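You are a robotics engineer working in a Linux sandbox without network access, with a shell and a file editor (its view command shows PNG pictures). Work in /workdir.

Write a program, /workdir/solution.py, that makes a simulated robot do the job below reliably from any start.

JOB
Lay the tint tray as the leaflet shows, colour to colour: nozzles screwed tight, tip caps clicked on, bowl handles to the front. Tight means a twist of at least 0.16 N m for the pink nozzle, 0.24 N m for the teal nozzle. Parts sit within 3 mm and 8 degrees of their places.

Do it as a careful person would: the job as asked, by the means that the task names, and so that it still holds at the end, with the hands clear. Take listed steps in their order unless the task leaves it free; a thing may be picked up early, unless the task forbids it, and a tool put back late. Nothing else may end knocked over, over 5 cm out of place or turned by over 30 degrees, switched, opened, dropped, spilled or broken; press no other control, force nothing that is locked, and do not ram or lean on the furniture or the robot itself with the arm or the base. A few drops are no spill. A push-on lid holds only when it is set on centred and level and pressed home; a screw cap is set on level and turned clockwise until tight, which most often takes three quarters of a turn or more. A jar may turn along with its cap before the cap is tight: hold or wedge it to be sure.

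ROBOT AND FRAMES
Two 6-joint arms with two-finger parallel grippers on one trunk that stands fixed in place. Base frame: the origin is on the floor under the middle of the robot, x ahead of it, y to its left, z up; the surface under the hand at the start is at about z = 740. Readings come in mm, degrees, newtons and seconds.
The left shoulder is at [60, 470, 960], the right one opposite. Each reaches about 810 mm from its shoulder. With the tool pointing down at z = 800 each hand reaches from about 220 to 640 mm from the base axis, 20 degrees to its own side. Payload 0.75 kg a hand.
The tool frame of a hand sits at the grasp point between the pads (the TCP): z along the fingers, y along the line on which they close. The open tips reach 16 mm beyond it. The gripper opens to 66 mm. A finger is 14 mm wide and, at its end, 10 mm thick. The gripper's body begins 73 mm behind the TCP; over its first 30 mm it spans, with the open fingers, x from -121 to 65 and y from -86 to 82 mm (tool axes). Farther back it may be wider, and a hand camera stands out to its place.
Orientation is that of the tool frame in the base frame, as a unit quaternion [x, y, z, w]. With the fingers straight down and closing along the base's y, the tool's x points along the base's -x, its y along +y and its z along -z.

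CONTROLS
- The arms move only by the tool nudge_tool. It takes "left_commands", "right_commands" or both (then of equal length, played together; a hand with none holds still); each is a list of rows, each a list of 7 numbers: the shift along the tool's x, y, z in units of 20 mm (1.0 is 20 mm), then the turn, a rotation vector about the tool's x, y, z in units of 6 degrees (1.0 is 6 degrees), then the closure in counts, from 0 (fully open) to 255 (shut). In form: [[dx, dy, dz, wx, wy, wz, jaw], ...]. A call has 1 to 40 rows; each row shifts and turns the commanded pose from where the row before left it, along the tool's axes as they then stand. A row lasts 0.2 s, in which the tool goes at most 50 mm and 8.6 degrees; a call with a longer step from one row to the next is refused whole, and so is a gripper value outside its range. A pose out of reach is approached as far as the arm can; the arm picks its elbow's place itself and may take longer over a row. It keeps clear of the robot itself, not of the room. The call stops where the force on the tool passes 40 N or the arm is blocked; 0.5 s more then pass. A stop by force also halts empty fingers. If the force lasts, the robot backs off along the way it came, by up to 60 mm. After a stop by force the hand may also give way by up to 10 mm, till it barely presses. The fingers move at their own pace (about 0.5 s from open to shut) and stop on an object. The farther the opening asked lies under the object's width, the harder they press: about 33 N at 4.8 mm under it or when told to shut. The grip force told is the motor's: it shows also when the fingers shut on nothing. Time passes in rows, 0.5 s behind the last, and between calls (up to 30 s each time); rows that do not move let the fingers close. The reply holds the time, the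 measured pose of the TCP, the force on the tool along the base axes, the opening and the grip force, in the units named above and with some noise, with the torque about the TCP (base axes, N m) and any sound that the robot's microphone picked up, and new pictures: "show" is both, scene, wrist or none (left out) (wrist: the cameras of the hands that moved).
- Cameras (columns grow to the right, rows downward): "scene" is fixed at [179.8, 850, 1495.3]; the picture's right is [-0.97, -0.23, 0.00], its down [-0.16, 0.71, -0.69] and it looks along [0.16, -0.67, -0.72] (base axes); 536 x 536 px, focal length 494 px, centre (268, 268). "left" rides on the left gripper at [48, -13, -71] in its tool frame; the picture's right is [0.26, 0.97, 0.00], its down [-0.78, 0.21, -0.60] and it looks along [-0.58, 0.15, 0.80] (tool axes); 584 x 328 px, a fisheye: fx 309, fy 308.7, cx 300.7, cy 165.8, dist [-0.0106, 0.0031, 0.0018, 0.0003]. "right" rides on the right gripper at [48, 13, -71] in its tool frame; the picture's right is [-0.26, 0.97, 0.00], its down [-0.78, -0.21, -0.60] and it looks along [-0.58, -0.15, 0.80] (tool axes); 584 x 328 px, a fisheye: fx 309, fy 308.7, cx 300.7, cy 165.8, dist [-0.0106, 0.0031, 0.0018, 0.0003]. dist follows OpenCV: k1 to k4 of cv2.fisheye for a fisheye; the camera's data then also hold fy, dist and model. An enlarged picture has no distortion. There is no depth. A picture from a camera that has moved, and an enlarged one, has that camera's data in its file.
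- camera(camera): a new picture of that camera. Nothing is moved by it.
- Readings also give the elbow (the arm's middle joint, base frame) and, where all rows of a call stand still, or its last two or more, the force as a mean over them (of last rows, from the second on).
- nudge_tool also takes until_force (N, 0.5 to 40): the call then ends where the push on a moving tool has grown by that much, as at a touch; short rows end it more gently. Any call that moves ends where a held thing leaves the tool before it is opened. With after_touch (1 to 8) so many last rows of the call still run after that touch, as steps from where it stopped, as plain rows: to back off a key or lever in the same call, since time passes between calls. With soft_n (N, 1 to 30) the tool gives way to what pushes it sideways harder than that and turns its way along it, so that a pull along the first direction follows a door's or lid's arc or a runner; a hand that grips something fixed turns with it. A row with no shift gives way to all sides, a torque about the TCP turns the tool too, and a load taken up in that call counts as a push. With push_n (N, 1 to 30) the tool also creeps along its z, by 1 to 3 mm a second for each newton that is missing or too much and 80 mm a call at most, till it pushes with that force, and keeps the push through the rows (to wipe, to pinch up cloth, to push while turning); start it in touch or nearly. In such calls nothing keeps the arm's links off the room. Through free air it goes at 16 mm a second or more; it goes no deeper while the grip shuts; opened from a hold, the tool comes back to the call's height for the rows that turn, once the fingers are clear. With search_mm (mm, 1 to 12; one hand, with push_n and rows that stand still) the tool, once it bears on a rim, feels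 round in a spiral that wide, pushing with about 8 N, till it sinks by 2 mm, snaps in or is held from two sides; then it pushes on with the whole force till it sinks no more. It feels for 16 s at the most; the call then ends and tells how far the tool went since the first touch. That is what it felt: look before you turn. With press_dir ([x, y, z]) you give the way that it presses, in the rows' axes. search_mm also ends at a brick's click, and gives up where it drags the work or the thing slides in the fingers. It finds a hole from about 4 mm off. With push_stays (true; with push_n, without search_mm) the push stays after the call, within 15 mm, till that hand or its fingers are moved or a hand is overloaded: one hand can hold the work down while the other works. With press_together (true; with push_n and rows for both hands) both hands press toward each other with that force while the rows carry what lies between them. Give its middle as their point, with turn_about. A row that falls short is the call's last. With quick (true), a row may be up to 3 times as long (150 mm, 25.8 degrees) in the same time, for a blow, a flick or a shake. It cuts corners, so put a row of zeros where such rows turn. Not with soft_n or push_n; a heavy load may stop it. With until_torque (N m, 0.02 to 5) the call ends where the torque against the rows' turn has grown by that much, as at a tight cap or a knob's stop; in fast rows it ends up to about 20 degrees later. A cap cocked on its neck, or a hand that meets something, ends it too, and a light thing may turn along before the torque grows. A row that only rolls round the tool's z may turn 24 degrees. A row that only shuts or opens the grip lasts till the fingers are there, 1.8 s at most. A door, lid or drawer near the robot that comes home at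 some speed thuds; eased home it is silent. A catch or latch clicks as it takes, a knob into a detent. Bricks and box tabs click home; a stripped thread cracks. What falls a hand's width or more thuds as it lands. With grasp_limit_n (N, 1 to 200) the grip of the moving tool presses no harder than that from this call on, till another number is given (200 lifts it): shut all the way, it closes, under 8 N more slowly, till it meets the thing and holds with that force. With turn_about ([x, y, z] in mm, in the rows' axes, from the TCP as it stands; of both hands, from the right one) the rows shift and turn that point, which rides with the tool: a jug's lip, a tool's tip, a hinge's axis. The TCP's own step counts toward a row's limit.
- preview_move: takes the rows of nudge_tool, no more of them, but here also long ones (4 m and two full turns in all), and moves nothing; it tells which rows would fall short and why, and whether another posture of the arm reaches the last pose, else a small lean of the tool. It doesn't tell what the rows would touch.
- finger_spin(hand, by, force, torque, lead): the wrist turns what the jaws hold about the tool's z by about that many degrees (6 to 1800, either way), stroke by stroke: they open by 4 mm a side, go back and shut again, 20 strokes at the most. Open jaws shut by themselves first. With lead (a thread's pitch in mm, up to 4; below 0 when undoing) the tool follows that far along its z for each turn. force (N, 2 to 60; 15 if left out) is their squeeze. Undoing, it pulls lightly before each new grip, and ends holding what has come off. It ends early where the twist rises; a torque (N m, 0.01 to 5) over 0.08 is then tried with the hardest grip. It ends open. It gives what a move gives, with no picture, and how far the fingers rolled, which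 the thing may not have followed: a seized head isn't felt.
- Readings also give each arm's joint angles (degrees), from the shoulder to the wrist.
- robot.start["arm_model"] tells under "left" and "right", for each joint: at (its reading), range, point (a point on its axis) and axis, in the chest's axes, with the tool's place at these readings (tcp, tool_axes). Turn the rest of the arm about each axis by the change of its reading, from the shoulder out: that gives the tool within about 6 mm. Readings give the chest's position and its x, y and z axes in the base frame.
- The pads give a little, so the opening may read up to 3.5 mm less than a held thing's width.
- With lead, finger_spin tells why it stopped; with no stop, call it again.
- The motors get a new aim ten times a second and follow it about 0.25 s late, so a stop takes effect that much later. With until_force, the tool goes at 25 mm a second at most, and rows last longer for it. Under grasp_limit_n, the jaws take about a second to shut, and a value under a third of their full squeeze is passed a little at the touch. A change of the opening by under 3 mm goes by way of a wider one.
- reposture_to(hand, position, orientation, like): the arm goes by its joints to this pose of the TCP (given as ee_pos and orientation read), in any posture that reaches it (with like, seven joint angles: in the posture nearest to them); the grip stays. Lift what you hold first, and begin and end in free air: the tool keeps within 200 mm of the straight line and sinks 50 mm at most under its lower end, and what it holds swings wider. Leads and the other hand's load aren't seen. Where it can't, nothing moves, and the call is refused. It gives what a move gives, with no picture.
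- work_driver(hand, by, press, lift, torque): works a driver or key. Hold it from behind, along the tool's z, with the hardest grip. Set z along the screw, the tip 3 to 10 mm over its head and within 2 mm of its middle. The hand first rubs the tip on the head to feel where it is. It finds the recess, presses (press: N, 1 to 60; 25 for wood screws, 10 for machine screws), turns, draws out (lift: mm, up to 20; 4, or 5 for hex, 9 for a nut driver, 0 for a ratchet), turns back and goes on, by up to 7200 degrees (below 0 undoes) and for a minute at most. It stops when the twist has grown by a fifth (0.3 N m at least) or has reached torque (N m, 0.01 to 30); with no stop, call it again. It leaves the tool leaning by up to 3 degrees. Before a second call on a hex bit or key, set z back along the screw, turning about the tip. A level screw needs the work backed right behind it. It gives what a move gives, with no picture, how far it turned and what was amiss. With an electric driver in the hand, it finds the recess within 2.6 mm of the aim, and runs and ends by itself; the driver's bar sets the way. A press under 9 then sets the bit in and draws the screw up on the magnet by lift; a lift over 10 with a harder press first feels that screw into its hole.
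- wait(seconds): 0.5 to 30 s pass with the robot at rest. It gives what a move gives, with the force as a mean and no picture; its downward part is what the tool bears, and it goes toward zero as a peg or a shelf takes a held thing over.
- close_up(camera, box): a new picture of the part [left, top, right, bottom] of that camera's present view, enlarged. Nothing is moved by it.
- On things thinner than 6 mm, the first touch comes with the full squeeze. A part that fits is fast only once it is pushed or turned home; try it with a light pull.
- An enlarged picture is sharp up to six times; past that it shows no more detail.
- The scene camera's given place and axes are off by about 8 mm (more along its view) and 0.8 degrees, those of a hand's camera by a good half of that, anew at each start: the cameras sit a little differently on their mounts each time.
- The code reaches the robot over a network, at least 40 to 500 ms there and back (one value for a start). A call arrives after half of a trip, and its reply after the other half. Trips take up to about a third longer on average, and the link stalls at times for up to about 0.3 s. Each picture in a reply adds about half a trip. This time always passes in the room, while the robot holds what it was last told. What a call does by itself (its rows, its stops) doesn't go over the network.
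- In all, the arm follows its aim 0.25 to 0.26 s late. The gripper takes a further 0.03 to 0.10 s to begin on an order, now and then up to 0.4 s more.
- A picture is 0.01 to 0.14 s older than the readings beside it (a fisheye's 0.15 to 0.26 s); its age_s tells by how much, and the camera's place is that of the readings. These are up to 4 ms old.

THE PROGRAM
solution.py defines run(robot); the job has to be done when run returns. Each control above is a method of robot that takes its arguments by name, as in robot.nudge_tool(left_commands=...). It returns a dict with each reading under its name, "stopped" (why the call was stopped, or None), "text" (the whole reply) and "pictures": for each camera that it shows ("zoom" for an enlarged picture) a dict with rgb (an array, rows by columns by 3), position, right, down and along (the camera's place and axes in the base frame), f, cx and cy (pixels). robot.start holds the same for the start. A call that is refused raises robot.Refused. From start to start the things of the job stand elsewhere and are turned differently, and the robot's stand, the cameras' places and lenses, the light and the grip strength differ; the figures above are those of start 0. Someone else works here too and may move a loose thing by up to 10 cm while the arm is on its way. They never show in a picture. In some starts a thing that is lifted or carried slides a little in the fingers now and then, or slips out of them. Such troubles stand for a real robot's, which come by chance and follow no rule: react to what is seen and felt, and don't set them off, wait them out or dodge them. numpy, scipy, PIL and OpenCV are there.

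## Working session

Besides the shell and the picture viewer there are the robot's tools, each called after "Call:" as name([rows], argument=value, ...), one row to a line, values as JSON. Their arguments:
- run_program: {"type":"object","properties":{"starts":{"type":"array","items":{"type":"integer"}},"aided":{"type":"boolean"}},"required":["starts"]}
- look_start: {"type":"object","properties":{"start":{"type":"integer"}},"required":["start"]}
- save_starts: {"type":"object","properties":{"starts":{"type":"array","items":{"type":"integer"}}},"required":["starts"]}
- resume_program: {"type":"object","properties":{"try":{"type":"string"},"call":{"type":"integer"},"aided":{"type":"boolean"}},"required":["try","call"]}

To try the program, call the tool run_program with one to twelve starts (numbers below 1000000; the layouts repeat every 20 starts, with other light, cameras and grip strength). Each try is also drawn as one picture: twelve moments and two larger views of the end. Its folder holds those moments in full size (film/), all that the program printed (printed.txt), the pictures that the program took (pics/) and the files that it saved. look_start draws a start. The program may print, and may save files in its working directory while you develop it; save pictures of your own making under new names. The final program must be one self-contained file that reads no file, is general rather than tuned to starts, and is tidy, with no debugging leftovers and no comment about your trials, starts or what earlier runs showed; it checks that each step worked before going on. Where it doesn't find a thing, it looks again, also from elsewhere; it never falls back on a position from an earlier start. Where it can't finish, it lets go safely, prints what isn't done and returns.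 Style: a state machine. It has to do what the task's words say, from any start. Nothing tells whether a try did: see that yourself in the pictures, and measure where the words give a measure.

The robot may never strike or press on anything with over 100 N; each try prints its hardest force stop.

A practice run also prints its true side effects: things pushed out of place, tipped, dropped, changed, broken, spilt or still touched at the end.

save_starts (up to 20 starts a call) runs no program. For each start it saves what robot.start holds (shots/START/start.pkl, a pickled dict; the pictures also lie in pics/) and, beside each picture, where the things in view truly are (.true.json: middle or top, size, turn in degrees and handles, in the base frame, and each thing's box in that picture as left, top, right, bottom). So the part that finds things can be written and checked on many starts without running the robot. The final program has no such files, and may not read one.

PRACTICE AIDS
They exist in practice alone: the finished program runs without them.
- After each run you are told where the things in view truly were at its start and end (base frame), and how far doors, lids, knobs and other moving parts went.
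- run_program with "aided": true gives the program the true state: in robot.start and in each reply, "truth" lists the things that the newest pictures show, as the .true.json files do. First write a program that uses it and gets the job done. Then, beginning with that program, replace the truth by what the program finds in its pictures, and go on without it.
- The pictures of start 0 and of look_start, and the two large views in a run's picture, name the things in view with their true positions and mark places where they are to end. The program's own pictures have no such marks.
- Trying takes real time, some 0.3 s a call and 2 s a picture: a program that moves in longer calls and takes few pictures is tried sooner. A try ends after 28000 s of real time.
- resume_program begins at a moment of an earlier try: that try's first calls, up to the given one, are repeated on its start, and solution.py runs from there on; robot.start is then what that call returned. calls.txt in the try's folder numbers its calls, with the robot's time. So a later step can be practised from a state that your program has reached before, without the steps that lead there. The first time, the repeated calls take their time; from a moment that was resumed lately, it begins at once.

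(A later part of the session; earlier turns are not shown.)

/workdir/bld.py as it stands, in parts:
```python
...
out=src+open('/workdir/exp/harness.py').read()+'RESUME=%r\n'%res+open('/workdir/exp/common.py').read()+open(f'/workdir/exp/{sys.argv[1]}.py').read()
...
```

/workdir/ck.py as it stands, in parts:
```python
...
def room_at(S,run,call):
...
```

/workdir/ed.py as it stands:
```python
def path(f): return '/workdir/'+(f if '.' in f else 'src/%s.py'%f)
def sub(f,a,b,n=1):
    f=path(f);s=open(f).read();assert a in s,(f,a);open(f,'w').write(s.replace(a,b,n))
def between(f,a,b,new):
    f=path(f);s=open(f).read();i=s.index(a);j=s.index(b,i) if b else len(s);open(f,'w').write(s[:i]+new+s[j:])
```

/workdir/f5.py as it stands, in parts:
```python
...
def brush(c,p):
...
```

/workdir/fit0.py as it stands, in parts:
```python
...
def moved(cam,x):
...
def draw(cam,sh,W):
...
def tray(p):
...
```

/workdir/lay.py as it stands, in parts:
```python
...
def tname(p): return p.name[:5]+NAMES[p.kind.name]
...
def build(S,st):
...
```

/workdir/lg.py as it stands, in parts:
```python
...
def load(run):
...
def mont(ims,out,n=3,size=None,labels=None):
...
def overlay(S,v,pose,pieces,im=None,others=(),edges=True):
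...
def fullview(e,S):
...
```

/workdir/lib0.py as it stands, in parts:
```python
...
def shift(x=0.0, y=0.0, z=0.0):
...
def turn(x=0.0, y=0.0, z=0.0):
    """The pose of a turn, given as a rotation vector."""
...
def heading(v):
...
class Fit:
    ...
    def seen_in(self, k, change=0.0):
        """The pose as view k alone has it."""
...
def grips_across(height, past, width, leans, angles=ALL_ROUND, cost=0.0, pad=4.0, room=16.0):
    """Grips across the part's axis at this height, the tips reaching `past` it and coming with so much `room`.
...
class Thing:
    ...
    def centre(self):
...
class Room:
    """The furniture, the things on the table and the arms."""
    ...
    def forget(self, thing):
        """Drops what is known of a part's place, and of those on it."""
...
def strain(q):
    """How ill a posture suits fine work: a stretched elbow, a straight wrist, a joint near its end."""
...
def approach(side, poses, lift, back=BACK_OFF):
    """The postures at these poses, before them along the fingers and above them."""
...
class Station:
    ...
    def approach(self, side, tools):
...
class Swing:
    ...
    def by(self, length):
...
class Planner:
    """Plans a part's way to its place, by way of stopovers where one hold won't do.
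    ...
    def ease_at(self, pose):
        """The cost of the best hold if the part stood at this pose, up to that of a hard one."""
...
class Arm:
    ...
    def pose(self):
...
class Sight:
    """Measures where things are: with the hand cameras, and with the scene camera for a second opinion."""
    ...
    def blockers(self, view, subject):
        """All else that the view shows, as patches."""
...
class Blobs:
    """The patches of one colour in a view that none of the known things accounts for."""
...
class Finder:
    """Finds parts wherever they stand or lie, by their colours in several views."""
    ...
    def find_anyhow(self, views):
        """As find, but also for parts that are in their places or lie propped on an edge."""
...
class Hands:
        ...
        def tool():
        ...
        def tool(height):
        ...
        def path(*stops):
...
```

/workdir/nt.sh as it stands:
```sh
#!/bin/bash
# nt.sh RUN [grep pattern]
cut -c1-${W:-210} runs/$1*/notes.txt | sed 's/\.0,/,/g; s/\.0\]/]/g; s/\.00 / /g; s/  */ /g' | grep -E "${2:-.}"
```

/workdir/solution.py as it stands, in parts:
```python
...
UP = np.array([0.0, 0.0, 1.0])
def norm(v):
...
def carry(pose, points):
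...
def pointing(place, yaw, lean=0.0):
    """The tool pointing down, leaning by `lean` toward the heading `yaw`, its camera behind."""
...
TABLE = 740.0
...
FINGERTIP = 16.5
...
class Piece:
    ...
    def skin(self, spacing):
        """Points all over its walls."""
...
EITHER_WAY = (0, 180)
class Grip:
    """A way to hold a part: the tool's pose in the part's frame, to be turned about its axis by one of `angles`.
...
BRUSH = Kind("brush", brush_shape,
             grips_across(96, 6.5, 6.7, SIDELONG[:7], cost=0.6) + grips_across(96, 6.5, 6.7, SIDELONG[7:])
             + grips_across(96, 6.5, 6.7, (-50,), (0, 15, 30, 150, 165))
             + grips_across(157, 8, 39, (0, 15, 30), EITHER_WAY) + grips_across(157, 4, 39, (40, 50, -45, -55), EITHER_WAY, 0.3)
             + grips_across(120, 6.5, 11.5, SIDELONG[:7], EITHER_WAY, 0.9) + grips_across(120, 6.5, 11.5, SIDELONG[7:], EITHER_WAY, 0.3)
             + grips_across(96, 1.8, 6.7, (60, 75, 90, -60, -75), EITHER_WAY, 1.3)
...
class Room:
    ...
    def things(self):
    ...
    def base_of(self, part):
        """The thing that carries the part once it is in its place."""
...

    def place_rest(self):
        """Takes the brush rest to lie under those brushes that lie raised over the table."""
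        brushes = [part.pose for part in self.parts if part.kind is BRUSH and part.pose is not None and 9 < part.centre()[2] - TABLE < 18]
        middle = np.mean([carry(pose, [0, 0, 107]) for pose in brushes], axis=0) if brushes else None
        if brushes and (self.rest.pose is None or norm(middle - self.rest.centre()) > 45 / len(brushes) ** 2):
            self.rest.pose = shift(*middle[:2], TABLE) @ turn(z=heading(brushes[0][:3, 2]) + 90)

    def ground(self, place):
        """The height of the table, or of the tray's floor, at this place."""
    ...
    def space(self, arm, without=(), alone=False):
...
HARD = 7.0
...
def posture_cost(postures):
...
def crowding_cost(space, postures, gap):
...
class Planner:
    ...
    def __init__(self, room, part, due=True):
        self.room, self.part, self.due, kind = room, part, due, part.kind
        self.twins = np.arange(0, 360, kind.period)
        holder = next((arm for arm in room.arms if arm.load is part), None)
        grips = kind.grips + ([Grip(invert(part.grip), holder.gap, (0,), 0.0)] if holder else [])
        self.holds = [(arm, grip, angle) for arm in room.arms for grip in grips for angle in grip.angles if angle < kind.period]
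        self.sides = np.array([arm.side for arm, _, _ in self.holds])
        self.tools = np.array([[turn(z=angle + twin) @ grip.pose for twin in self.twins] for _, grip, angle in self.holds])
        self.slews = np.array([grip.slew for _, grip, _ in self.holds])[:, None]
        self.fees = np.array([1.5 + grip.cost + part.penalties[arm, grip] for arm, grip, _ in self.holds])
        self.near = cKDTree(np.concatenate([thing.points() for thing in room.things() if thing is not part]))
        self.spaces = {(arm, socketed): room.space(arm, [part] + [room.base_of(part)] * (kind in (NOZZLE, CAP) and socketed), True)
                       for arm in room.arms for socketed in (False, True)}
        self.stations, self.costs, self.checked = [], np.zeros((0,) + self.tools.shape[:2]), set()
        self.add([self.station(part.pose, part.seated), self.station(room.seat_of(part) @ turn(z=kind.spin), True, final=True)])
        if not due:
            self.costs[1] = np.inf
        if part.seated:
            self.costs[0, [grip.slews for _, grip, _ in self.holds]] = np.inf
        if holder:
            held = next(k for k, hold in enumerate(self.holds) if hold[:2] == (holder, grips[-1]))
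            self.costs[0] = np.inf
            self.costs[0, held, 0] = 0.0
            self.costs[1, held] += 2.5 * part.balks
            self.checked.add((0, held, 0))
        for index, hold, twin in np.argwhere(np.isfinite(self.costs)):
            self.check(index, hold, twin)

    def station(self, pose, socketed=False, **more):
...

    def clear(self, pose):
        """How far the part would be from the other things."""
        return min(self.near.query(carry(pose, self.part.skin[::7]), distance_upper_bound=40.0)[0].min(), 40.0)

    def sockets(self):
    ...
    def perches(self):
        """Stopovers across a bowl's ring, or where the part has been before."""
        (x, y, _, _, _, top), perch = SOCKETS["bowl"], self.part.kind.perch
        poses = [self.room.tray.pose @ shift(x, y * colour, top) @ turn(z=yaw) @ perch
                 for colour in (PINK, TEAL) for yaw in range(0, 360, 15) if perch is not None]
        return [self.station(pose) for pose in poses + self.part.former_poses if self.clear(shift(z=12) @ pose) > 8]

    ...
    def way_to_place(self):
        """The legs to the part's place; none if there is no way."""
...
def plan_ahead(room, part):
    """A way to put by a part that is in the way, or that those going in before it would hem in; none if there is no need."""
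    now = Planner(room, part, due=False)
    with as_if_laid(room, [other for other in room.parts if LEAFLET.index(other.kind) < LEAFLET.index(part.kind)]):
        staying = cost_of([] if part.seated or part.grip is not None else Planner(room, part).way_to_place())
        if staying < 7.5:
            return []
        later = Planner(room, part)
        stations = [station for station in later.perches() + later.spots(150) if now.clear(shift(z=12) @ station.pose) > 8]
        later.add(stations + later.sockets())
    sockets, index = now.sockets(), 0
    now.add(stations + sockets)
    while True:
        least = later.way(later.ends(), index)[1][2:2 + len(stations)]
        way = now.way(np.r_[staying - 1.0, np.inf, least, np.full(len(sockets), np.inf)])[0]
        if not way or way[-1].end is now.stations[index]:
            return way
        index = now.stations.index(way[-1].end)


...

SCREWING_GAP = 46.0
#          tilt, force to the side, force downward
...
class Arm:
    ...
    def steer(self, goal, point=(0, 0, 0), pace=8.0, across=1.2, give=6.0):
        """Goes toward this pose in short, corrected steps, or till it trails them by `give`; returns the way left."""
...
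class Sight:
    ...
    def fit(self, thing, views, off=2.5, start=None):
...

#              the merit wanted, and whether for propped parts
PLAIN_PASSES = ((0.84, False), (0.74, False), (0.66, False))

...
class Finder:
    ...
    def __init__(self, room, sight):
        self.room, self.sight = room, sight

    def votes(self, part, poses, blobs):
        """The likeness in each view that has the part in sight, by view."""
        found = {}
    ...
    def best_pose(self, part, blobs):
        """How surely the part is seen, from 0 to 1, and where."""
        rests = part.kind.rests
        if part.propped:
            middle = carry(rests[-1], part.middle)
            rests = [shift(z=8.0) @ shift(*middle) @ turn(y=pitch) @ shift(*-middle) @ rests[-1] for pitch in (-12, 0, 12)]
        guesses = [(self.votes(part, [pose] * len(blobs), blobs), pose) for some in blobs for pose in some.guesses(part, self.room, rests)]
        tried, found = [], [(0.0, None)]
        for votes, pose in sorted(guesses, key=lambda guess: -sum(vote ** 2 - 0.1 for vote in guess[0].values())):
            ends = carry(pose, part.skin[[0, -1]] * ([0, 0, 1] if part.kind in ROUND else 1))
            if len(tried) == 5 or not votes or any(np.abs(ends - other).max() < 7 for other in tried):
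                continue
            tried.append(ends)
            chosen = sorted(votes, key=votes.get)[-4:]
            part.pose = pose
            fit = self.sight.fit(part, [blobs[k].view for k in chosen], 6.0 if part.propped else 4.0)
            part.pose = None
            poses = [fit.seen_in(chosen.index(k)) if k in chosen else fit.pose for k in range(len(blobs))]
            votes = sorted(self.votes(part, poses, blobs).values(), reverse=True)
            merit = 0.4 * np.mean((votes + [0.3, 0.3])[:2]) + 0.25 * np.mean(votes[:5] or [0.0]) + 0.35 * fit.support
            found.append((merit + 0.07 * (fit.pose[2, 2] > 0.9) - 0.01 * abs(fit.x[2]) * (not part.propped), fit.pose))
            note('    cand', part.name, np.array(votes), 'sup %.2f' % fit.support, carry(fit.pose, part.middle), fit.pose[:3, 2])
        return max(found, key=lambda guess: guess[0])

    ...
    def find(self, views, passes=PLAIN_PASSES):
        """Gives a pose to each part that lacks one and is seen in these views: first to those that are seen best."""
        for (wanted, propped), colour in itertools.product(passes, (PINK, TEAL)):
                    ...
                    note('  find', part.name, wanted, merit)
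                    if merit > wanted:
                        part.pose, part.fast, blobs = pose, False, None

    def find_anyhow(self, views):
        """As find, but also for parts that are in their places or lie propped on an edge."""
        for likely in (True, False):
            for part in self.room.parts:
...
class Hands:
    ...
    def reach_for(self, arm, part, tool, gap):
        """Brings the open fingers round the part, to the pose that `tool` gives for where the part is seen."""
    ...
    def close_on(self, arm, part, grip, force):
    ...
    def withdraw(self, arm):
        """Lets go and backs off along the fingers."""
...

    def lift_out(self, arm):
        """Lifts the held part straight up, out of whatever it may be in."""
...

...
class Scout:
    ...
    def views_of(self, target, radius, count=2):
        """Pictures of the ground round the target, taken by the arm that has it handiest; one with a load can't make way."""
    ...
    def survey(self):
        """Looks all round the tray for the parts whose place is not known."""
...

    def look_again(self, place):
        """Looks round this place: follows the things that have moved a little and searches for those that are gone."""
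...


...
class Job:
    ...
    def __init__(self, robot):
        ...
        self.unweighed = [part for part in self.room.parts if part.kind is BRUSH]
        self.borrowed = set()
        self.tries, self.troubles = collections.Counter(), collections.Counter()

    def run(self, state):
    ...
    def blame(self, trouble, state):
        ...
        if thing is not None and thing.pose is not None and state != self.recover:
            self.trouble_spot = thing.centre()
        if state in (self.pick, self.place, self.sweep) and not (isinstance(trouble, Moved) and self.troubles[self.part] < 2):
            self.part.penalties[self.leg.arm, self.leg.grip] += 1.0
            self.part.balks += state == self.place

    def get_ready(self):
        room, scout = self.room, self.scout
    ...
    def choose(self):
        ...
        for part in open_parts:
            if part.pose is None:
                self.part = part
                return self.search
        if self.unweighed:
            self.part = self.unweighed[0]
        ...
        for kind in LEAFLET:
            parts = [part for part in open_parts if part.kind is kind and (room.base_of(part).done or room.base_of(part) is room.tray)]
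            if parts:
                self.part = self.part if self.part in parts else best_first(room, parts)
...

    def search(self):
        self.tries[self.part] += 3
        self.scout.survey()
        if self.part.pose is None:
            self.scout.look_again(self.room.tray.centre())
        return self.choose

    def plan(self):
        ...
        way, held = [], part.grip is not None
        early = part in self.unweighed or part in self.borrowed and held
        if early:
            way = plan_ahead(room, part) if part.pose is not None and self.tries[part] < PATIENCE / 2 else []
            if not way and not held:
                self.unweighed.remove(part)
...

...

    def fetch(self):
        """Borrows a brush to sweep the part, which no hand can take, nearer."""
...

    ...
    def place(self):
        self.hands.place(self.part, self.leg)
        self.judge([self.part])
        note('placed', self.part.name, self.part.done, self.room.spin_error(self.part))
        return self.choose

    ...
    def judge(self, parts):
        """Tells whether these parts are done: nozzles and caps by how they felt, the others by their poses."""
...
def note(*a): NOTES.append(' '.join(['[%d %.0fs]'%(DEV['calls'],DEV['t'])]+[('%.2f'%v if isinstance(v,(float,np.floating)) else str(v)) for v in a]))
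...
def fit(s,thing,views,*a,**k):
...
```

View /workdir/pics/t.png

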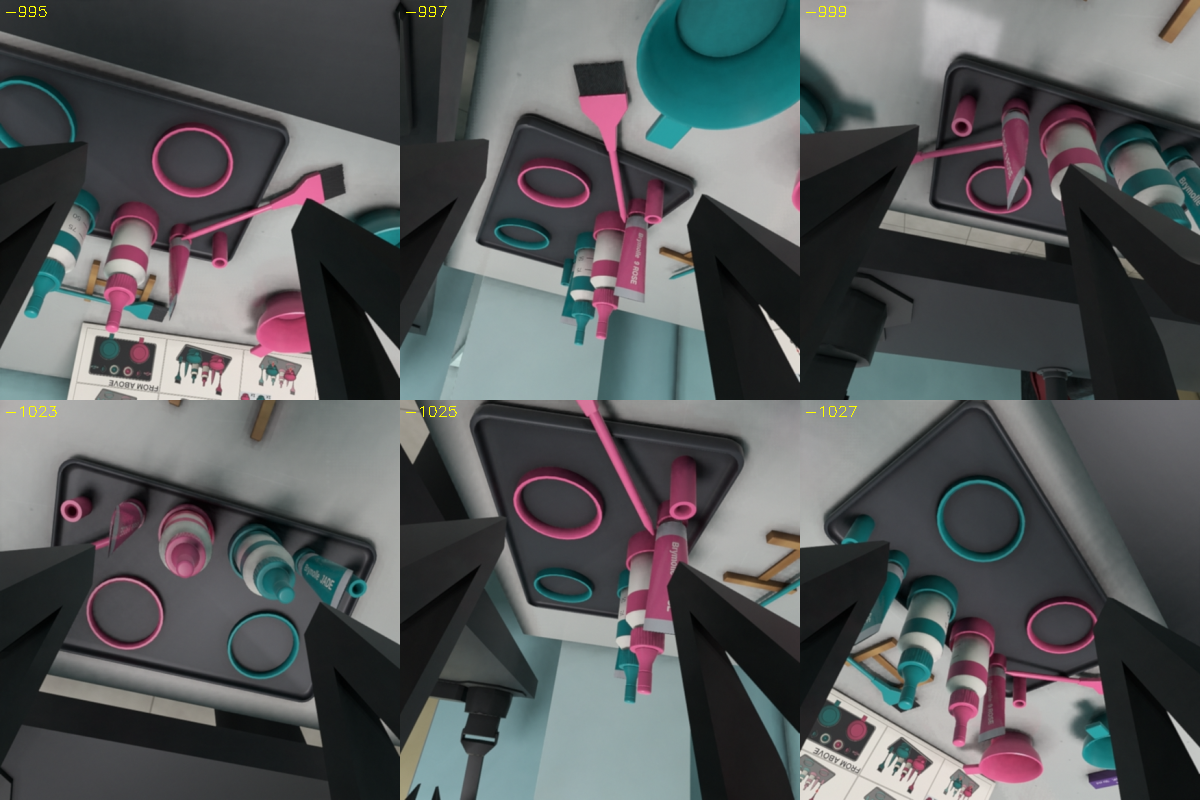

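```bash
cd /workdir; export OMP_NUM_THREADS=1 OPENBLAS_NUM_THREADS=1; cat > f6.py <<'E'
"""f6.py RUN PART calls...: the finder on logged views"""
import sys,time,numpy as np,lib0 as S
from lg import *
import lay
np.set_printoptions(precision=2,suppress=True,linewidth=170)
S.note=lambda *a:print(*[round(x,2) if isinstance(x,float) else x for x in a])
run,name,*calls=sys.argv[1:];L=load(run);E=[e for e in L if e['tag']=='view' and str(e['n']) in calls]
room=S.Room();by={t.name:t for t in [room.tray,room.rest]+room.parts};room.corner=E[-1]['state']['corner']
for k,d in E[-1]['state']['things'].items(): vars(by[k]).update(d)
for f in L:
    if f['tag']=='fit' and E[-1]['n'] in f['views'] and f['support']>.5 and f['name']!=name and by[f['name']].pose is not None: by[f['name']].pose=f['pose']
views=[fullview(e,S) for e in E]
for v in views: v.doubt=1.5
p=by[name];room.forget(p);sight=S.Sight.__new__(S.Sight);sight.room=room
for q in room.parts:
    if q.pose is None and q is not p: room.parts.remove(q)
t=time.time();S.Finder(room,sight).find_anyhow(views)
print('->',p.pose is not None and (p.centre(),p.pose[:3,2],S.heading(p.pose[:3,0]),p.propped),[{k:e['truth'][lay.tname(p)].get(k) for k in('centre','yaw','tilt')} for e in E if lay.tname(p) in e['truth']][-1:],'%.0fs'%(time.time()-t))
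if p.pose is not None: mont([overlay(S,v,p.pose,p.pieces,None,sight.blockers(v,p)) for v in views],'pics/t.png',3,400)
E
python f6.py 036_start44 'pink brush' 995 997 999; W=150 ./nt.sh 036_start60 'DROP|pink bowl|TROUBLE' | awk -F'[][ ]' '$2>1000' | head -50 | cut -c1-170
```

```text
  find pink brush 0.84 0.0
  find pink brush 0.74 0.0
  find pink brush 0.66 0.0
  seated? pink brush 3 0.02
    cand pink brush [0.83 0.3 ] sup 0.53 [315.96 388.45 757.24] [-0.53  0.85 -0.01]
  find pink brush 0.72 0.55
-> False [{'centre': [322.0, 377.0, 759.0], 'yaw': 125.0, 'tilt': 100}] 5s
[1017 1945s] fit pink bowl OK n [34] sup 1 moved [0.46 1.08 0.02] 0.7deg doubt 1.3 err [-9.7 4.65 -0.68] tilt true 0 mine 0.2
[1056 1994s] STATE plan pink bowl
[1056 1994s] PLAN pink bowl [('left', 6, np.int64(60), 2.5, 'F')]
[1056 1994s] STATE pick pink bowl
[1058 2004s] fit pink bowl OK n [93] sup 1 moved [-0.73 -0.31 -0.6 ] 0.5deg doubt 0.8 err [-10.43 4.33 -1.28] tilt true 0 mine 0.3
[1060 2008s] fit pink bowl OK n [58] sup 0.63 moved [ 0.14 -0.94 -0.97] 0.4deg doubt 0.5 err [-10.29 3.39 -2.26] tilt true 0 mine 0.5
[1064 2012s] fit pink bowl OK n [54] sup 0.58 moved [ 0.44 -1.41 -0.22] 0.4deg doubt 0.4 err [-9.85 1.99 -2.47] tilt true 0 mine 0.7
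[1078 2031s] fit pink bowl OK n [15] sup 0.41 moved [-5.28 2.86 1.94] 10.2deg doubt 1.9 err [-14.65 4.06 -2.59] tilt true 2 mine 5.6
[1078 2031s] STATE place pink bowl
[1082 2044s] DROPPED pink bowl [282.12 346.44 935. ] pink colour bowl [310, 335, 778] yaw -111.0 tilt 13
[1082 2044s] TROUBLE dropped on purpose
[1082 2044s] STATE recover pink bowl
[1094 2073s] cand pink bowl [0.96 0.29] sup 0.12 [307.61 405.28 765.36] [0. 0. 1.]
[1094 2073s] cand pink bowl [0.96] sup 0.43 [319.12 337.57 773.25] [-0. -0. 1.]
[1094 2073s] cand pink bowl [0.95] sup 0.38 [305.34 332.19 772.8 ] [-0. -0. 1.]
[1094 2073s] cand pink bowl [0.93 0.27 0.25] sup 0.02 [310.68 407.46 765.74] [0. 0. 1.]
[1094 2073s] find pink bowl 0.84 0.71
[1094 2073s] cand pink bowl [0.96 0.29] sup 0.12 [307.61 405.28 765.36] [0. 0. 1.]
[1094 2073s] cand pink bowl [0.96] sup 0.43 [319.12 337.57 773.25] [-0. -0. 1.]
[1094 2073s] cand pink bowl [0.95] sup 0.38 [305.34 332.19 772.8 ] [-0. -0. 1.]
[1094 2073s] cand pink bowl [0.93 0.27 0.25] sup 0.02 [310.68 407.46 765.74] [0. 0. 1.]
[1094 2073s] find pink bowl 0.74 0.71
[1094 2073s] cand pink bowl [0.96 0.29] sup 0.12 [307.61 405.28 765.36] [0. 0. 1.]
[1094 2073s] cand pink bowl [0.96] sup 0.43 [319.12 337.57 773.25] [-0. -0. 1.]
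[1094 2073s] cand pink bowl [0.95] sup 0.38 [305.34 332.19 772.8 ] [-0. -0. 1.]
[1094 2073s] cand pink bowl [0.93 0.27 0.25] sup 0.02 [310.68 407.46 765.74] [0. 0. 1.]
[1094 2073s] find pink bowl 0.66 0.71
[1094 2073s] STATE choose pink bowl
[1094 2073s] STATE plan pink bowl
[1094 2073s] PLAN pink bowl [('left', 1, np.int64(105), 4.9, array([147., 256., 0.])), ('left', 2, np.int64(90), 2.5, 'F')]
[1094 2073s] STATE pick pink bowl
[1096 2089s] fit pink bowl OK n [25] sup 0.45 moved [-2.24 1.05 -0.13] 0.9deg doubt 1.3 err [ 6.88 3.63 -4.88] tilt true 13 mine 0.1
[1098 2093s] fit pink bowl DENIED n [30] sup 0.25 moved [-0.61 1.92 -0.14] 3.2deg doubt 0.9 err [ 6.88 3.63 -4.88] tilt true 13 mine 0.1
[1098 2093s] TROUBLE the pink bowl is not where it was
[1098 2093s] STATE recover pink bowl
[1104 2114s] fit pink bowl weak n [ 4 2 21] sup 0.34 moved [ 0.21 -0.77 0.19] 0.3deg doubt 2.0 err [ 6.88 3.63 -4.88] tilt true 13 mine 0.1
[1104 2114s] cand pink bowl [0.89 0.11] sup 0.05 [341.21 389.35 765.53] [0. 0. 1.]
[1104 2114s] cand pink bowl [0.89 0.1 ] sup 0.04 [341.69 391.11 765.46] [-0. 0. 1.]
[1104 2114s] find pink bowl 0.84 0.41
[1104 2114s] cand pink bowl [0.89 0.11] sup 0.05 [341.21 389.35 765.53] [0. 0. 1.]
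[1104 2114s] cand pink bowl [0.89 0.1 ] sup 0.04 [341.69 391.11 765.46] [-0. 0. 1.]
[1104 2114s] find pink bowl 0.74 0.41
[1104 2114s] cand pink bowl [0.89 0.11] sup 0.05 [341.21 389.35 765.53] [0. 0. 1.]
[1104 2114s] cand pink bowl [0.89 0.1 ] sup 0.04 [341.69 391.11 765.46] [-0. 0. 1.]
[1104 2114s] find pink bowl 0.66 0.41
[1104 2114s] seated? pink bowl 13 0.13
[1104 2114s] cand pink bowl [0.96 0.31] sup 0.20 [343.45 380.24 767.53] [ 0.25 -0.07 0.97]
[1104 2114s] cand pink bowl [0.89 0.3 ] sup 0.20 [342.71 384.02 767.5 ] [ 0.23 -0.08 0.97]
[1104 2114s] cand pink bowl [0.95 0.16] sup 0.11 [326.84 389.12 772.03] [0.25 0.05 0.97]
[1104 2114s] cand pink bowl [0.97 0.18] sup 0.18 [325.54 388.03 769.23] [ 0.29 -0.07 0.96]
```

```bash
cd /workdir; export OMP_NUM_THREADS=1 OPENBLAS_NUM_THREADS=1; cat > /tmp/a.py <<'E'
import sys;sys.path.insert(0,'/workdir')
import numpy as np,lib0 as S,ck,p4,lay,dbg,itertools
S.note=lambda *a:None
np.set_printoptions(precision=1,suppress=True,linewidth=170)
room,by,c=ck.room_at(S,'036_start67',1140);p=by['teal brush'];arm=room.arms[0]
for h,w in ((96,6.7),(104,6.7),(120,11.5)):
  for skew in (-60,-45,-35,35,45,60):
    res=[]
    for past,lean,a in itertools.product((3,5),list(range(-80,-15,10))+list(range(20,100,10)),list(range(-30,35,10))+list(range(150,215,10))):
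        g=S.grips_across(h,past,w,(lean,),room=28)[0];tool=p.pose@S.shift(z=h)@S.turn(x=skew)@S.shift(z=-h)@S.turn(z=a)@g.pose
        if tool[2,2]>.1 or abs(tool[2,1])>.76: continue
        Q=S.approach(arm.side,tool,32)
        if np.isnan(Q).any(): continue
        m=np.minimum(Q-S.JOINT_LOW,S.JOINT_HIGH-Q).min(axis=0)
        if m.min()<-1: continue
        wv=min(dbg.why(S,room,arm,q,round(g.opening),[p]) for q in Q)
        res.append((round(float(min(m.min(),2*wv[0]+2)),1),round(float(wv[0]),1),wv[1],past,lean,a,'j%d %.0f'%(m.argmin(),m.min()),round(float(S.strain(Q).max()),1)))
    if res: print(h,skew,len(res),*sorted(res)[::-1][:3],sep='\n    ')
E
python /tmp/a.py
```

```text
96
    -60
    46
    (-9.0, -5.5, 'fingB-brush rest', 3, -40, 210, 'j1 -1', 1.9)
    (-11.2, -6.6, 'wrist-pink brush', 5, -40, 200, 'j1 0', 1.9)
    (-11.2, -6.6, 'wrist-pink brush', 3, -40, 200, 'j1 1', 1.8)
96
    -45
    36
    (-18.5, -10.3, 'rail-pink tube', 5, -30, 190, 'j1 0', 2.1)
    (-18.5, -10.3, 'rail-pink tube', 3, -30, 190, 'j1 1', 2.0)
    (-28.8, -15.4, 'rail-pink tube', 5, -30, 180, 'j1 1', 2.5)
96
    -35
    25
    (-3.8, -2.9, 'cam-table', 3, -30, 180, 'j1 -1', 2.0)
    (-24.0, -13.0, 'rail-pink tube', 5, 40, -10, 'j1 -0', 1.7)
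    (-24.0, -13.0, 'rail-pink tube', 5, -30, 170, 'j1 1', 2.2)
104
    -60
    56
    (-3.0, -2.5, 'fingB-brush rest', 5, -40, 200, 'j1 1', 1.7)
    (-9.0, -5.5, 'other', 3, -40, 200, 'j1 2', 1.6)
    (-11.3, -6.6, 'fingB-brush rest', 3, -40, 210, 'j1 0', 1.6)
104
    -45
    44
    (-9.3, -5.7, 'fingB-brush rest', 3, -30, 200, 'j1 -1', 1.8)
    (-9.7, -5.8, 'rail-pink tube', 5, -30, 190, 'j1 1', 1.9)
    (-9.7, -5.8, 'rail-pink tube', 3, -30, 190, 'j1 1', 1.8)
104
    -35
    34
    (-3.6, -2.8, 'cam-table', 3, -30, 180, 'j1 0', 1.7)
    (-5.8, -3.9, 'cam-table', 5, -30, 180, 'j1 -0', 1.8)
    (-18.4, -10.2, 'rail-pink tube', 5, -30, 170, 'j1 1', 1.9)
120
    -60
    65
    (-2.1, -2.0, 'fingB-brush rest', 3, -50, 190, 'j1 -1', 1.3)
    (-6.1, -4.0, 'rail-pink tube', 3, -40, 200, 'j1 4', 1.3)
    (-6.7, -4.4, 'fingB-brush rest', 5, -40, 200, 'j1 3', 1.4)
120
    -45
    58
    (-2.1, -2.1, 'fingB-brush rest', 3, -40, 190, 'j1 1', 1.1)
    (-4.0, -3.0, 'fingB-brush rest', 3, -30, 190, 'j1 3', 1.4)
    (-4.1, -3.0, 'fingB-brush rest', 5, -40, 190, 'j1 1', 1.3)
120
    -35
    49
    (0.4, 1.1, 'fingB-brush rest', 3, -40, 180, 'j1 0', 1.2)
    (-0.1, 0.2, 'fingB-brush rest', 5, -40, 180, 'j1 -0', 1.3)
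    (-3.3, -2.7, 'cam-table', 3, -30, 180, 'j1 2', 1.3)
```

```bash
cd /workdir; export OMP_NUM_THREADS=1 OPENBLAS_NUM_THREADS=1; sed -i 's/for h,w in .*/for h,w in ((128,14),(157,39),(170,39)):/; s/for skew in .*/for skew in (-45,-35,-25,-15):/; s/(3,5),list(range(-80,-15,10))+list(range(20,100,10)),list(range(-30,35,10))+list(range(150,215,10))/(3,5),list(range(-80,-15,5))+list(range(20,100,5)),list(range(-20,25,10))+list(range(160,205,10))/' /tmp/a.py; python /tmp/a.py; grep -h "brush rest" runs/03[456]*/printed.txt | head -3; python - <<'E'
from lg import *
import glob,os
for r in sorted(glob.glob('runs/03[3-6]*')):
    C=pickle.load(open(r+'/checkpoints.pkl','rb'));T=[c['truth']['brush rest'] for c in C.values() if 'brush rest' in c['truth']]
    if T and (T[0]['centre']!=T[-1]['centre'] or T[0]['yaw']!=T[-1]['yaw']): print(r,T[0]['centre'],T[-1]['centre'],T[0]['yaw'],T[-1]['yaw'])
E
```

```text
128
    -45
    102
    (4.0, 1.0, 'fingB-brush rest', 3, -40, 180, 'j1 4', 1.1)
    (2.9, 0.4, 'fingB-brush rest', 3, -35, 180, 'j1 5', 1.5)
    (2.7, 1.2, 'fingB-brush rest', 3, -45, 180, 'j1 3', 0.8)
128
    -35
    93
    (-0.3, -1.2, 'rail-pink tube', 5, 50, -10, 'j1 1', 0.8)
    (-0.3, -1.2, 'rail-pink tube', 5, 45, -10, 'j1 3', 0.8)
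    (-0.3, -1.2, 'rail-pink tube', 5, -45, 170, 'j1 3', 0.9)
128
    -25
    49
    (1.3, 1.7, 'fingA-brush rest', 3, -35, 170, 'j1 1', 1.1)
    (1.1, 1.6, 'fingA-brush rest', 3, -40, 170, 'j1 1', 1.1)
    (0.8, 0.5, 'cam-table', 5, -35, 170, 'j1 1', 1.2)
128
    -15
    16
    (0.8, -0.4, 'fingA-brush rest', 3, -45, 160, 'j1 1', 1.1)
    (0.1, -0.5, 'fingA-brush rest', 3, -50, 160, 'j1 0', 1.1)
    (-0.0, -1.0, 'fingA-brush rest', 5, -45, 160, 'j1 0', 1.2)
157
    -45
    130
    (5.4, 1.7, 'fingB-table', 3, -35, 190, 'j1 6', 0.8)
    (5.2, 1.8, 'fingB-table', 3, -40, 190, 'j1 5', 0.6)
    (5.0, 1.5, 'rail-pink brush', 3, 50, 0, 'j1 5', 0.3)
157
    -35
    130
    (5.1, 1.6, 'fingA-brush rest', 3, -35, 180, 'j1 5', 0.7)
    (4.6, 2.0, 'fingA-brush rest', 3, -40, 180, 'j1 5', 0.6)
    (4.2, 1.4, 'fingA-brush rest', 5, -40, 180, 'j1 4', 0.6)
157
    -25
    86
    (0.5, -0.1, 'fingA-brush rest', 3, -35, 180, 'j1 1', 1.2)
    (0.0, -0.7, 'fingA-brush rest', 5, -35, 180, 'j1 0', 1.3)
    (-0.2, 0.3, 'fingA-brush rest', 3, -40, 180, 'j1 -0', 1.3)
157
    -15
    33
    (-3.1, -2.6, 'fingA-brush rest', 3, -40, 170, 'j1 -1', 1.5)
    (-3.8, -2.9, 'fingB-brush rest', 3, 65, -20, 'j1 -0', 1.2)
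    (-3.8, -2.9, 'fingB-brush rest', 3, 60, -20, 'j1 2', 0.6)
170
    -45
    139
    (6.1, 2.1, 'fingB-brush rest', 3, 50, 0, 'j1 7', 0.3)
    (5.8, 1.9, 'fingB-table', 3, -40, 190, 'j1 6', 0.5)
    (5.8, 1.9, 'fingA-brush rest', 3, -45, 180, 'j1 8', 0.6)
170
    -35
    144
    (4.6, 1.3, 'fingA-brush rest', 3, -45, 180, 'j1 5', 0.4)
    (4.4, 1.2, 'fingA-brush rest', 3, -40, 180, 'j1 6', 0.5)
    (4.1, 1.0, 'fingA-brush rest', 3, -35, 180, 'j1 6', 0.6)
170
    -25
    95
    (1.7, 2.1, 'fingA-brush rest', 3, -35, 180, 'j1 2', 1.0)
    (1.2, 2.4, 'fingA-brush rest', 3, -40, 180, 'j1 1', 1.0)
    (1.2, 0.1, 'fingA-brush rest', 5, -35, 180, 'j1 1', 1.0)
170
    -15
    49
    (0.5, 3.2, 'fingA-brush rest', 3, -40, 170, 'j1 0', 1.2)
    (0.3, 2.7, 'fingA-brush rest', 3, -45, 170, 'j1 0', 1.2)
    (0.2, -0.9, 'fingA-table', 3, -65, 160, 'j1 1', 0.9)
runs/033_start0 [509.0, 194.0, 745.0] [508.0, 194.0, 745.0] -91.0 -91.0
runs/033_start1 [590.0, 208.0, 745.0] [589.0, 208.0, 745.0] -88.0 -88.0
runs/033_start6 [544.0, 57.0, 745.0] [554.0, 46.0, 745.0] -96.0 -96.0
runs/033_start8 [489.0, 228.0, 745.0] [493.0, 225.0, 745.0] -97.0 -97.0
runs/033_start9 [507.0, 231.0, 745.0] [507.0, 230.0, 745.0] -90.0 -90.0
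runs/034_start30 [508.0, 193.0, 745.0] [507.0, 192.0, 745.0] -92.0 -92.0
runs/034_start38 [551.0, 142.0, 745.0] [550.0, 142.0, 745.0] -89.0 -89.0
runs/035_start43 [574.0, 49.0, 745.0] [574.0, 49.0, 745.0] -88.0 -87.0
runs/036_start42 [567.0, 112.0, 745.0] [571.0, 110.0, 745.0] -100.0 -99.0
runs/036_start44 [533.0, 240.0, 745.0] [536.0, 230.0, 745.0] -95.0 -92.0
runs/036_start60 [509.0, 194.0, 745.0] [518.0, 190.0, 745.0] -91.0 -90.0
```

```bash
cd /workdir; export OMP_NUM_THREADS=1 OPENBLAS_NUM_THREADS=1; cp src_ctx10/{d_parts,f_plan,j_skills}.py src/; python bld.py z1; cat > p10.py <<'E'
import sys,numpy as np,lib0 as S
from lay import *
S.HARD=30
for st in map(int,sys.argv[1:]):
    room=build(S,st);out=[]
    for p in room.parts:
        if p.pose is None: out.append(p.name+'?');continue
        P=S.Planner(room,p);e=[P.ease_at(S.shift(x,y)@p.pose) for x,y in((0,0),(5,-5),(5,5),(-5,5),(-5,-5))]
        if max(e)>5.0: out.append('%s(%d,%d) %s'%(p.name,*p.centre()[:2],' '.join('%.0f'%v for v in e)))
    print(st,' | '.join(out),flush=True)
E
(python p10.py $(seq 0 2 19) > o1.txt &) ; time python p10.py $(seq 1 2 19) > o2.txt; sleep 5; sort -n o1.txt o2.txt
```

```text
0 pink tube(223,-71) 6 6 6 6 6
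1 pink bottle(676,-7) 6 6 8 6 6
2 pink nozzle(569,-128) 30 30 30 30 5
3 teal brush(601,35) 4 5 4 4 4
4 pink bottle(582,-71) 4 5 4 4 4 | pink tube(242,-83) 4 4 4 5 5
5 
6 teal bottle(661,-148) 5 6 5 5 5 | teal tip cap(535,-205) 3 5 3 3 3
7 teal brush(695,117) 8 30 30 8 30
8 pink nozzle(479,-22) 4 30 30 4 3 | pink tube(228,-87) 6 6 6 6 6
9 teal nozzle(482,-95) 30 30 30 30 30 | pink tube(232,-50) 6 6 6 6 6
10 pink bottle(635,-83) 30 30 30 30 30 | teal nozzle(489,-90) 30 5 30 4 30 | pink tube(237,-57) 6 6 6 6 6
11 pink bottle(682,-93) 30 30 30 30 30 | pink nozzle(549,-72) 30 30 30 30 30 | teal nozzle(554,-124) 30 30 30 30 30
12 teal brush(635,54) 6 7 7 6 6
13 teal brush(623,85) 5 5 5 4 5
14 teal brush(634,61) 5 6 5 4 5
15 pink bottle(605,-92) 30 30 30 7 30
16 
17 teal nozzle(562,-99) 30 30 30 30 30
19 teal nozzle(529,-49) 30 30 30 30 30
real	4m0.799s
user	3m58.235s
sys	0m0.372s
```

```bash
cd /workdir; export OMP_NUM_THREADS=1 OPENBLAS_NUM_THREADS=1; cat o1.txt | tail -1; cat > e11b.py <<'E'
from ed import *
# stopovers keep off low parts
sub('f_plan','''        self.near = cKDTree(np.concatenate([thing.points() for thing in room.things() if thing is not part]))
''','''        self.near = cKDTree(np.concatenate([thing.points() for thing in room.things() if thing is not part]))
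        self.neighbours = cKDTree(np.concatenate([np.zeros((1, 3))] + [one.points() for one in room.things() if one.kind and one is not part]))
''')
sub('f_plan','''    def clear(self, pose):
        """How far the part would be from the other things."""
        return min(self.near.query(carry(pose, self.part.skin[::7]), distance_upper_bound=40.0)[0].min(), 40.0)
''','''    def clear(self, pose, lift=0.0):
        """How far the part would be from the other parts and, lifted so much off what it lies on, from all things."""
        points = carry(pose, self.part.skin[::3 if lift else 7])
        tests = [(self.near, points + UP * lift)] + [(self.neighbours, points)] * (lift > 0)
        return min([40.0] + [tree.query(some, distance_upper_bound=40.0)[0].min() for tree, some in tests])
''')
sub('f_plan','self.clear(shift(z=12) @ pose) > 8','self.clear(pose, 12.0) > 8')
sub('f_plan','now.clear(shift(z=12) @ station.pose) > 8','now.clear(station.pose, 12.0) > 8')
# drawing the rest
sub('e_room','''        brushes = [part.pose for part in self.parts if part.kind is BRUSH and part.pose is not None and 9 < part.centre()[2] - TABLE < 18]
        middle = np.mean([carry(pose, [0, 0, 107]) for pose in brushes], axis=0) if brushes else None
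        if brushes and (self.rest.pose is None or norm(middle - self.rest.centre()) > 45 / len(brushes) ** 2):
            self.rest.pose = shift(*middle[:2], TABLE) @ turn(z=heading(brushes[0][:3, 2]) + 90)
''','''        brushes = [part.pose for part in self.on_rest()]
        middle = np.mean([carry(pose, [0, 0, 107]) for pose in brushes], axis=0) if brushes else None
        if brushes and (self.rest.pose is None or len(brushes) > 1 or norm(middle - self.rest.centre()) > 45):
            self.rest.pose = shift(*middle[:2], TABLE) @ turn(z=heading(brushes[0][:3, 2]) + 90)
''')
sub('e_room','''    def place_rest(self):
        """Takes the brush rest to lie under those brushes that lie raised over the table."""
''','''    def on_rest(self):
        """The brushes that lie level and raised over the table."""
        lying_free = [part for part in self.things() if part.kind is BRUSH and part.grip is None and not part.propped]
        return [part for part in lying_free if 9 < part.centre()[2] - TABLE < 18 and self.ground(part.centre()) == TABLE]

    def place_rest(self):
        """Takes the brush rest, which has no colour to be seen by, to lie under its brushes."""
''')
sub('f_plan','''SCREWING_GAP = 46.0''','''BAR_GRIPS = [Grip(pointing((-37, bar, 5.5), yaw, lean * way) @ shift(-4, 0, -FINGERTIP), 10.0, EITHER_WAY, 0.0, 20.0)
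             for bar in (-40, 40) for yaw, way in ((0, 1), (180, -1)) for lean in (15, 25, 35, 45)]


def plan_drawing(room, brush):
    """The arm, grip and angle for a bar's end, and the shift of the brush rest that makes the brush easier to take."""
    rest, taker, plans = room.rest, Planner(room, brush), [(np.inf, None)]
    riders = [rest] + room.on_rest()
    taker.spaces = {(arm, False): room.space(arm, riders, True) for arm in room.arms}
    others = cKDTree(np.concatenate([thing.points() for thing in room.things() if thing not in riders]))
    for angle, length in itertools.product(EITHER_WAY, (24.0, 35.0)):
        move = shift(*rest.pose[:3, :3] @ carry(turn(z=angle), [-length, 0, 0]))
        ease = taker.ease_at(move @ brush.pose)
        if ease < HARD and min(others.query(carry(move, thing.points()))[0].min() for thing in riders) > 6:
            for arm, grip in itertools.product(room.arms, BAR_GRIPS):
                tool = rest.pose @ turn(z=angle) @ grip.pose
                stops = [(approach(arm.side, tool, 10.0), [rest]), (approach(arm.side, move @ tool, 10.0), riders)]
                cost = sum(posture_cost(postures) for postures, _ in stops)
                if np.isfinite(cost):
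                    cost += sum(crowding_cost(room.space(arm, without, True), postures, grip.opening) for postures, without in stops)
                    plans.append((ease + cost / 2, (arm, grip, angle, move)))
    return min(plans, key=lambda plan: plan[0])[1]


SCREWING_GAP = 46.0''')
sub('j_skills','''    def lift_out(self, arm):''','''    def draw_rest(self, arm, grip, angle, move):
        """Draws the brush rest over the table by the end of a bar, with the brushes on it."""
        room, riders = self.room, self.room.on_rest()
        hold = room.rest.pose @ turn(z=angle) @ grip.pose

        def tool():
            room.place_rest()
            return room.rest.pose @ turn(z=angle) @ grip.pose

        self.reach_for(arm, min(riders, key=lambda brush: norm(brush.centre() - hold[:3, 3])), tool, grip.opening)
        self.close_on(arm, room.rest, grip, 25.0)
        before = arm.pose[:3, 3]
        arm.steer(shift(z=0.5) @ move @ arm.pose, pace=6, across=2.0, give=12.0)
        for thing in riders + [room.rest]:
            thing.pose = shift(*(arm.pose[:3, 3] - before)[:2]) @ thing.pose
        self.withdraw(arm)

    def lift_out(self, arm):''')
sub('l_job','''        early = part in self.unweighed or part in self.borrowed and held
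''','''        early = part in self.unweighed or part in self.borrowed and held
        if self.draws and part in room.on_rest() and Planner(room, part).ease_at(part.pose) >= HARD:
            return self.draw
''')
sub('l_job','''    def fetch(self):''','''    def draw(self):
        """Draws the brush rest a little nearer, since a brush lies on it beyond easy reach."""
        room, plan = self.room, plan_drawing(self.room, self.part)
        note('DRAW', plan and (plan[0].side, BAR_GRIPS.index(plan[1]), plan[2], plan[3][:3, 3]))
        self.draws -= 1
        if plan:
            self.hands.draw_rest(*plan)
            self.draws, self.unweighed = 0, room.on_rest()
            self.scout.look_again(room.rest.centre())
        return self.choose

    def fetch(self):''')
sub('l_job','''        self.borrowed = set()
        self.tries, self.troubles = collections.Counter(), collections.Counter()
''','''        self.borrowed, self.draws = set(), 3
        self.tries, self.troubles, self.strays, self.searches = (collections.Counter() for _ in range(4))
''')
# searching
sub('l_job','''            if part.pose is None:
                self.part = part
                return self.search
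''','''            if part.pose is None and self.searches[part] < 2:
                self.part = part
                return self.search
''')
sub('l_job','''            parts = [part for part in open_parts if part.kind is kind and (room.base_of(part).done or room.base_of(part) is room.tray)]
''','''            parts = [part for part in open_parts if part.kind is kind and part.pose is not None
                     and (room.base_of(part).done or room.base_of(part) is room.tray)]
''')
sub('l_job','''        self.tries[self.part] += 3
        self.scout.survey()
        if self.part.pose is None:
            self.scout.look_again(self.room.tray.centre())
        return self.choose
''','''        """Searches for a part that is lost. One that is not found is searched for again once another has been moved."""
        part, scout = self.part, self.scout
        self.searches[part] += 1
        self.tries[part] += 1
        for look in (functools.partial(scout.look_closer, part), scout.survey, functools.partial(scout.look_closer, part),
                     lambda: scout.look_again(self.room.tray.centre())):
            if part.pose is None:
                look()
        return self.choose
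''')
sub('l_job','''        self.judge([self.part])
        note('placed',''','''        self.judge([self.part])
        self.searches -= collections.Counter(self.room.parts)
        note('placed',''')
sub('l_job','''            self.trouble_spot = thing.centre()
''','''            self.trouble_spot = thing.centre()
        if isinstance(trouble, Moved) and thing.kind and not thing.seated and thing.grip is None:
            self.strays[thing] += 1
            if self.strays[thing] % 2 == 0:
                self.room.forget(thing)
''')
sub('k_scout','''    def look_again(self, place):''','''    def look_closer(self, part):
        """Looks from nearer by at what was most like a lost part."""
        if part in self.finder.hints:
            self.finder.find_anyhow(self.views_of(self.finder.hints.pop(part)[1], 140.0, 4))

    def look_again(self, place):''')
sub('i_find','''        self.room, self.sight = room, sight

    def votes''','''        self.room, self.sight = room, sight
        self.hints = {}

    def votes''')
sub('i_find','''                    if merit > wanted:
                        part.pose, part.fast, blobs = pose, False, None
''','''                    if merit > wanted:
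                        part.pose, part.fast, blobs = pose, False, None
                        self.hints.pop(part, None)
                    elif merit > self.hints.get(part, [0.35])[0]:
                        self.hints[part] = merit, carry(pose, part.middle)
''')
sub('i_find','''            rests = [shift(z=8.0) @ shift(*middle) @ turn(y=pitch) @ shift(*-middle) @ rests[-1] for pitch in (-12, 0, 12)]''',
'''            rests = [shift(*middle + UP * height) @ turn(y=pitch) @ shift(*-middle) @ rests[-1] for height in (8, 17) for pitch in (-12, 0, 12)]''')
sub('i_find','''+ 0.35 * fit.support
''','''+ 0.35 * fit.support
            merit -= max(0.0, 0.55 - fit.support)
''')
sub('i_find','''#              the merit wanted, and whether for propped parts
''','''# The merit that is wanted in each pass, and whether it is for propped parts.
''')
E
python e11b.py; python bld.py z1; python names.py solution.py; python f6.py 036_start44 'pink brush' 995 997 999; python f6.py 036_start60 'pink bowl' 1090 1092 1094 | tail -8;  cat > /tmp/a.py <<'E'
import sys;sys.path.insert(0,'/workdir')
import numpy as np,lib0 as S,ck,p4,lay,time
S.note=lambda *a:None
np.set_printoptions(precision=1,suppress=True,linewidth=170)
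def show(way): return [(l.arm.side,S.BRUSH.grips.index(l.grip),int(l.angle),round(float(l.cost),1),l.end.final) for l in way]
room,by,c=ck.room_at(S,'036_start67',63);t=time.time()
pl=S.plan_drawing(room,by['teal brush']);print(pl and (pl[0].side,S.BAR_GRIPS.index(pl[1]),pl[2],pl[3][:3,3]),time.time()-t)
for th in room.on_rest()+[room.rest]: th.pose=pl[3]@th.pose
for n in ('teal brush','pink brush'):
    p=by[n];print(n,p.centre(),S.Planner(room,p).ease_at(p.pose),show(S.Planner(room,p).way_to_place()),'ahead',show(S.plan_ahead(room,p)))
E
python /tmp/a.py
```

```text
18 pink bottle(680,-144) 30 30 30 30 30
undefined {}
unused ['tpose'] []
  find pink brush 0.84 0.0
  find pink brush 0.74 0.0
  find pink brush 0.66 0.0
  seated? pink brush 3 0.02
    cand pink brush [0.8  0.16] sup 0.46 [311.89 395.73 760.98] [-0.52  0.85  0.06]
    cand pink brush [0.83 0.3 ] sup 0.53 [315.96 388.45 757.24] [-0.53  0.85 -0.01]
  find pink brush 0.72 0.53
-> False [{'centre': [322.0, 377.0, 759.0], 'yaw': 125.0, 'tilt': 100}] 8s
  find pink bowl 0.74 0.54
    cand pink bowl [0.97] sup 0.39 [307.13 403.45 765.31] [0. 0. 1.]
  find pink bowl 0.66 0.54
  seated? pink bowl 6 0.26
    cand pink bowl [0.97] sup 0.34 [302.78 392.85 777.01] [0.04 0.14 0.99]
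    cand pink bowl [0.97] sup 0.33 [299.27 392.42 777.7 ] [-0.15  0.17  0.97]
  find pink bowl 0.72 0.48
-> False [{'centre': [310.0, 335.0, 778.0], 'yaw': -111.0, 'tilt': 13}] 4s
('left', 13, 0, array([-23.9,  -1.7,   0. ])) 1.3542602062225342
teal brush [671.1 108.8 754. ] 6.240164404221497 [('left', 40, 330, 6.9, True)] ahead [('left', 40, 330, 11.5, False)]
pink brush [615.2 132.  754.2] 3.2322444060193547 [('left', 3, 30, 5.6, True)] ahead [('left', 10, 195, 6.8, False)]
```

```bash
cd /workdir; export OMP_NUM_THREADS=1 OPENBLAS_NUM_THREADS=1; cat >> f6.py <<'E'
import os
if os.environ.get('G'):
    x,y,z,yaw,pitch=map(float,os.environ['G'].split());p.pose=S.shift(x,y,z)@S.turn(z=yaw)@S.turn(y=90+pitch)@S.shift(z=-95);p.propped=True
    f=sight.fit(p,views,6.0);print(f.found,f.expected,S.carry(f.pose,p.middle),f.pose[:3,2],f.pose[:3,1]);p.pose=None
    B=[S.Blobs(v,p.colour,sight.blockers(v,None)) for v in views];F=S.Finder(room,sight);print(F.votes(p,[f.seen_in(k) for k in range(len(B))],B))
    mont([overlay(S,v,f.seen_in(k),p.pieces,None,sight.blockers(v,p)) for k,v in enumerate(views)]+[np.uint8(np.dstack([b.labels>0,b.free*.3,b.free*.3])*255) for b in B],'pics/t.png',3,400)
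E
G="322 380 760 125 10" python f6.py 036_start44 'pink brush' 995 997 999 | tail -2
```

```text
[66 71 42] [66 72 42] [322.99 377.33 757.18] [-0.56  0.81 -0.19] [-0.82 -0.57  0.  ]
{0: np.float64(0.9110608020698577), 1: np.float64(0.8950561797752808)}
```

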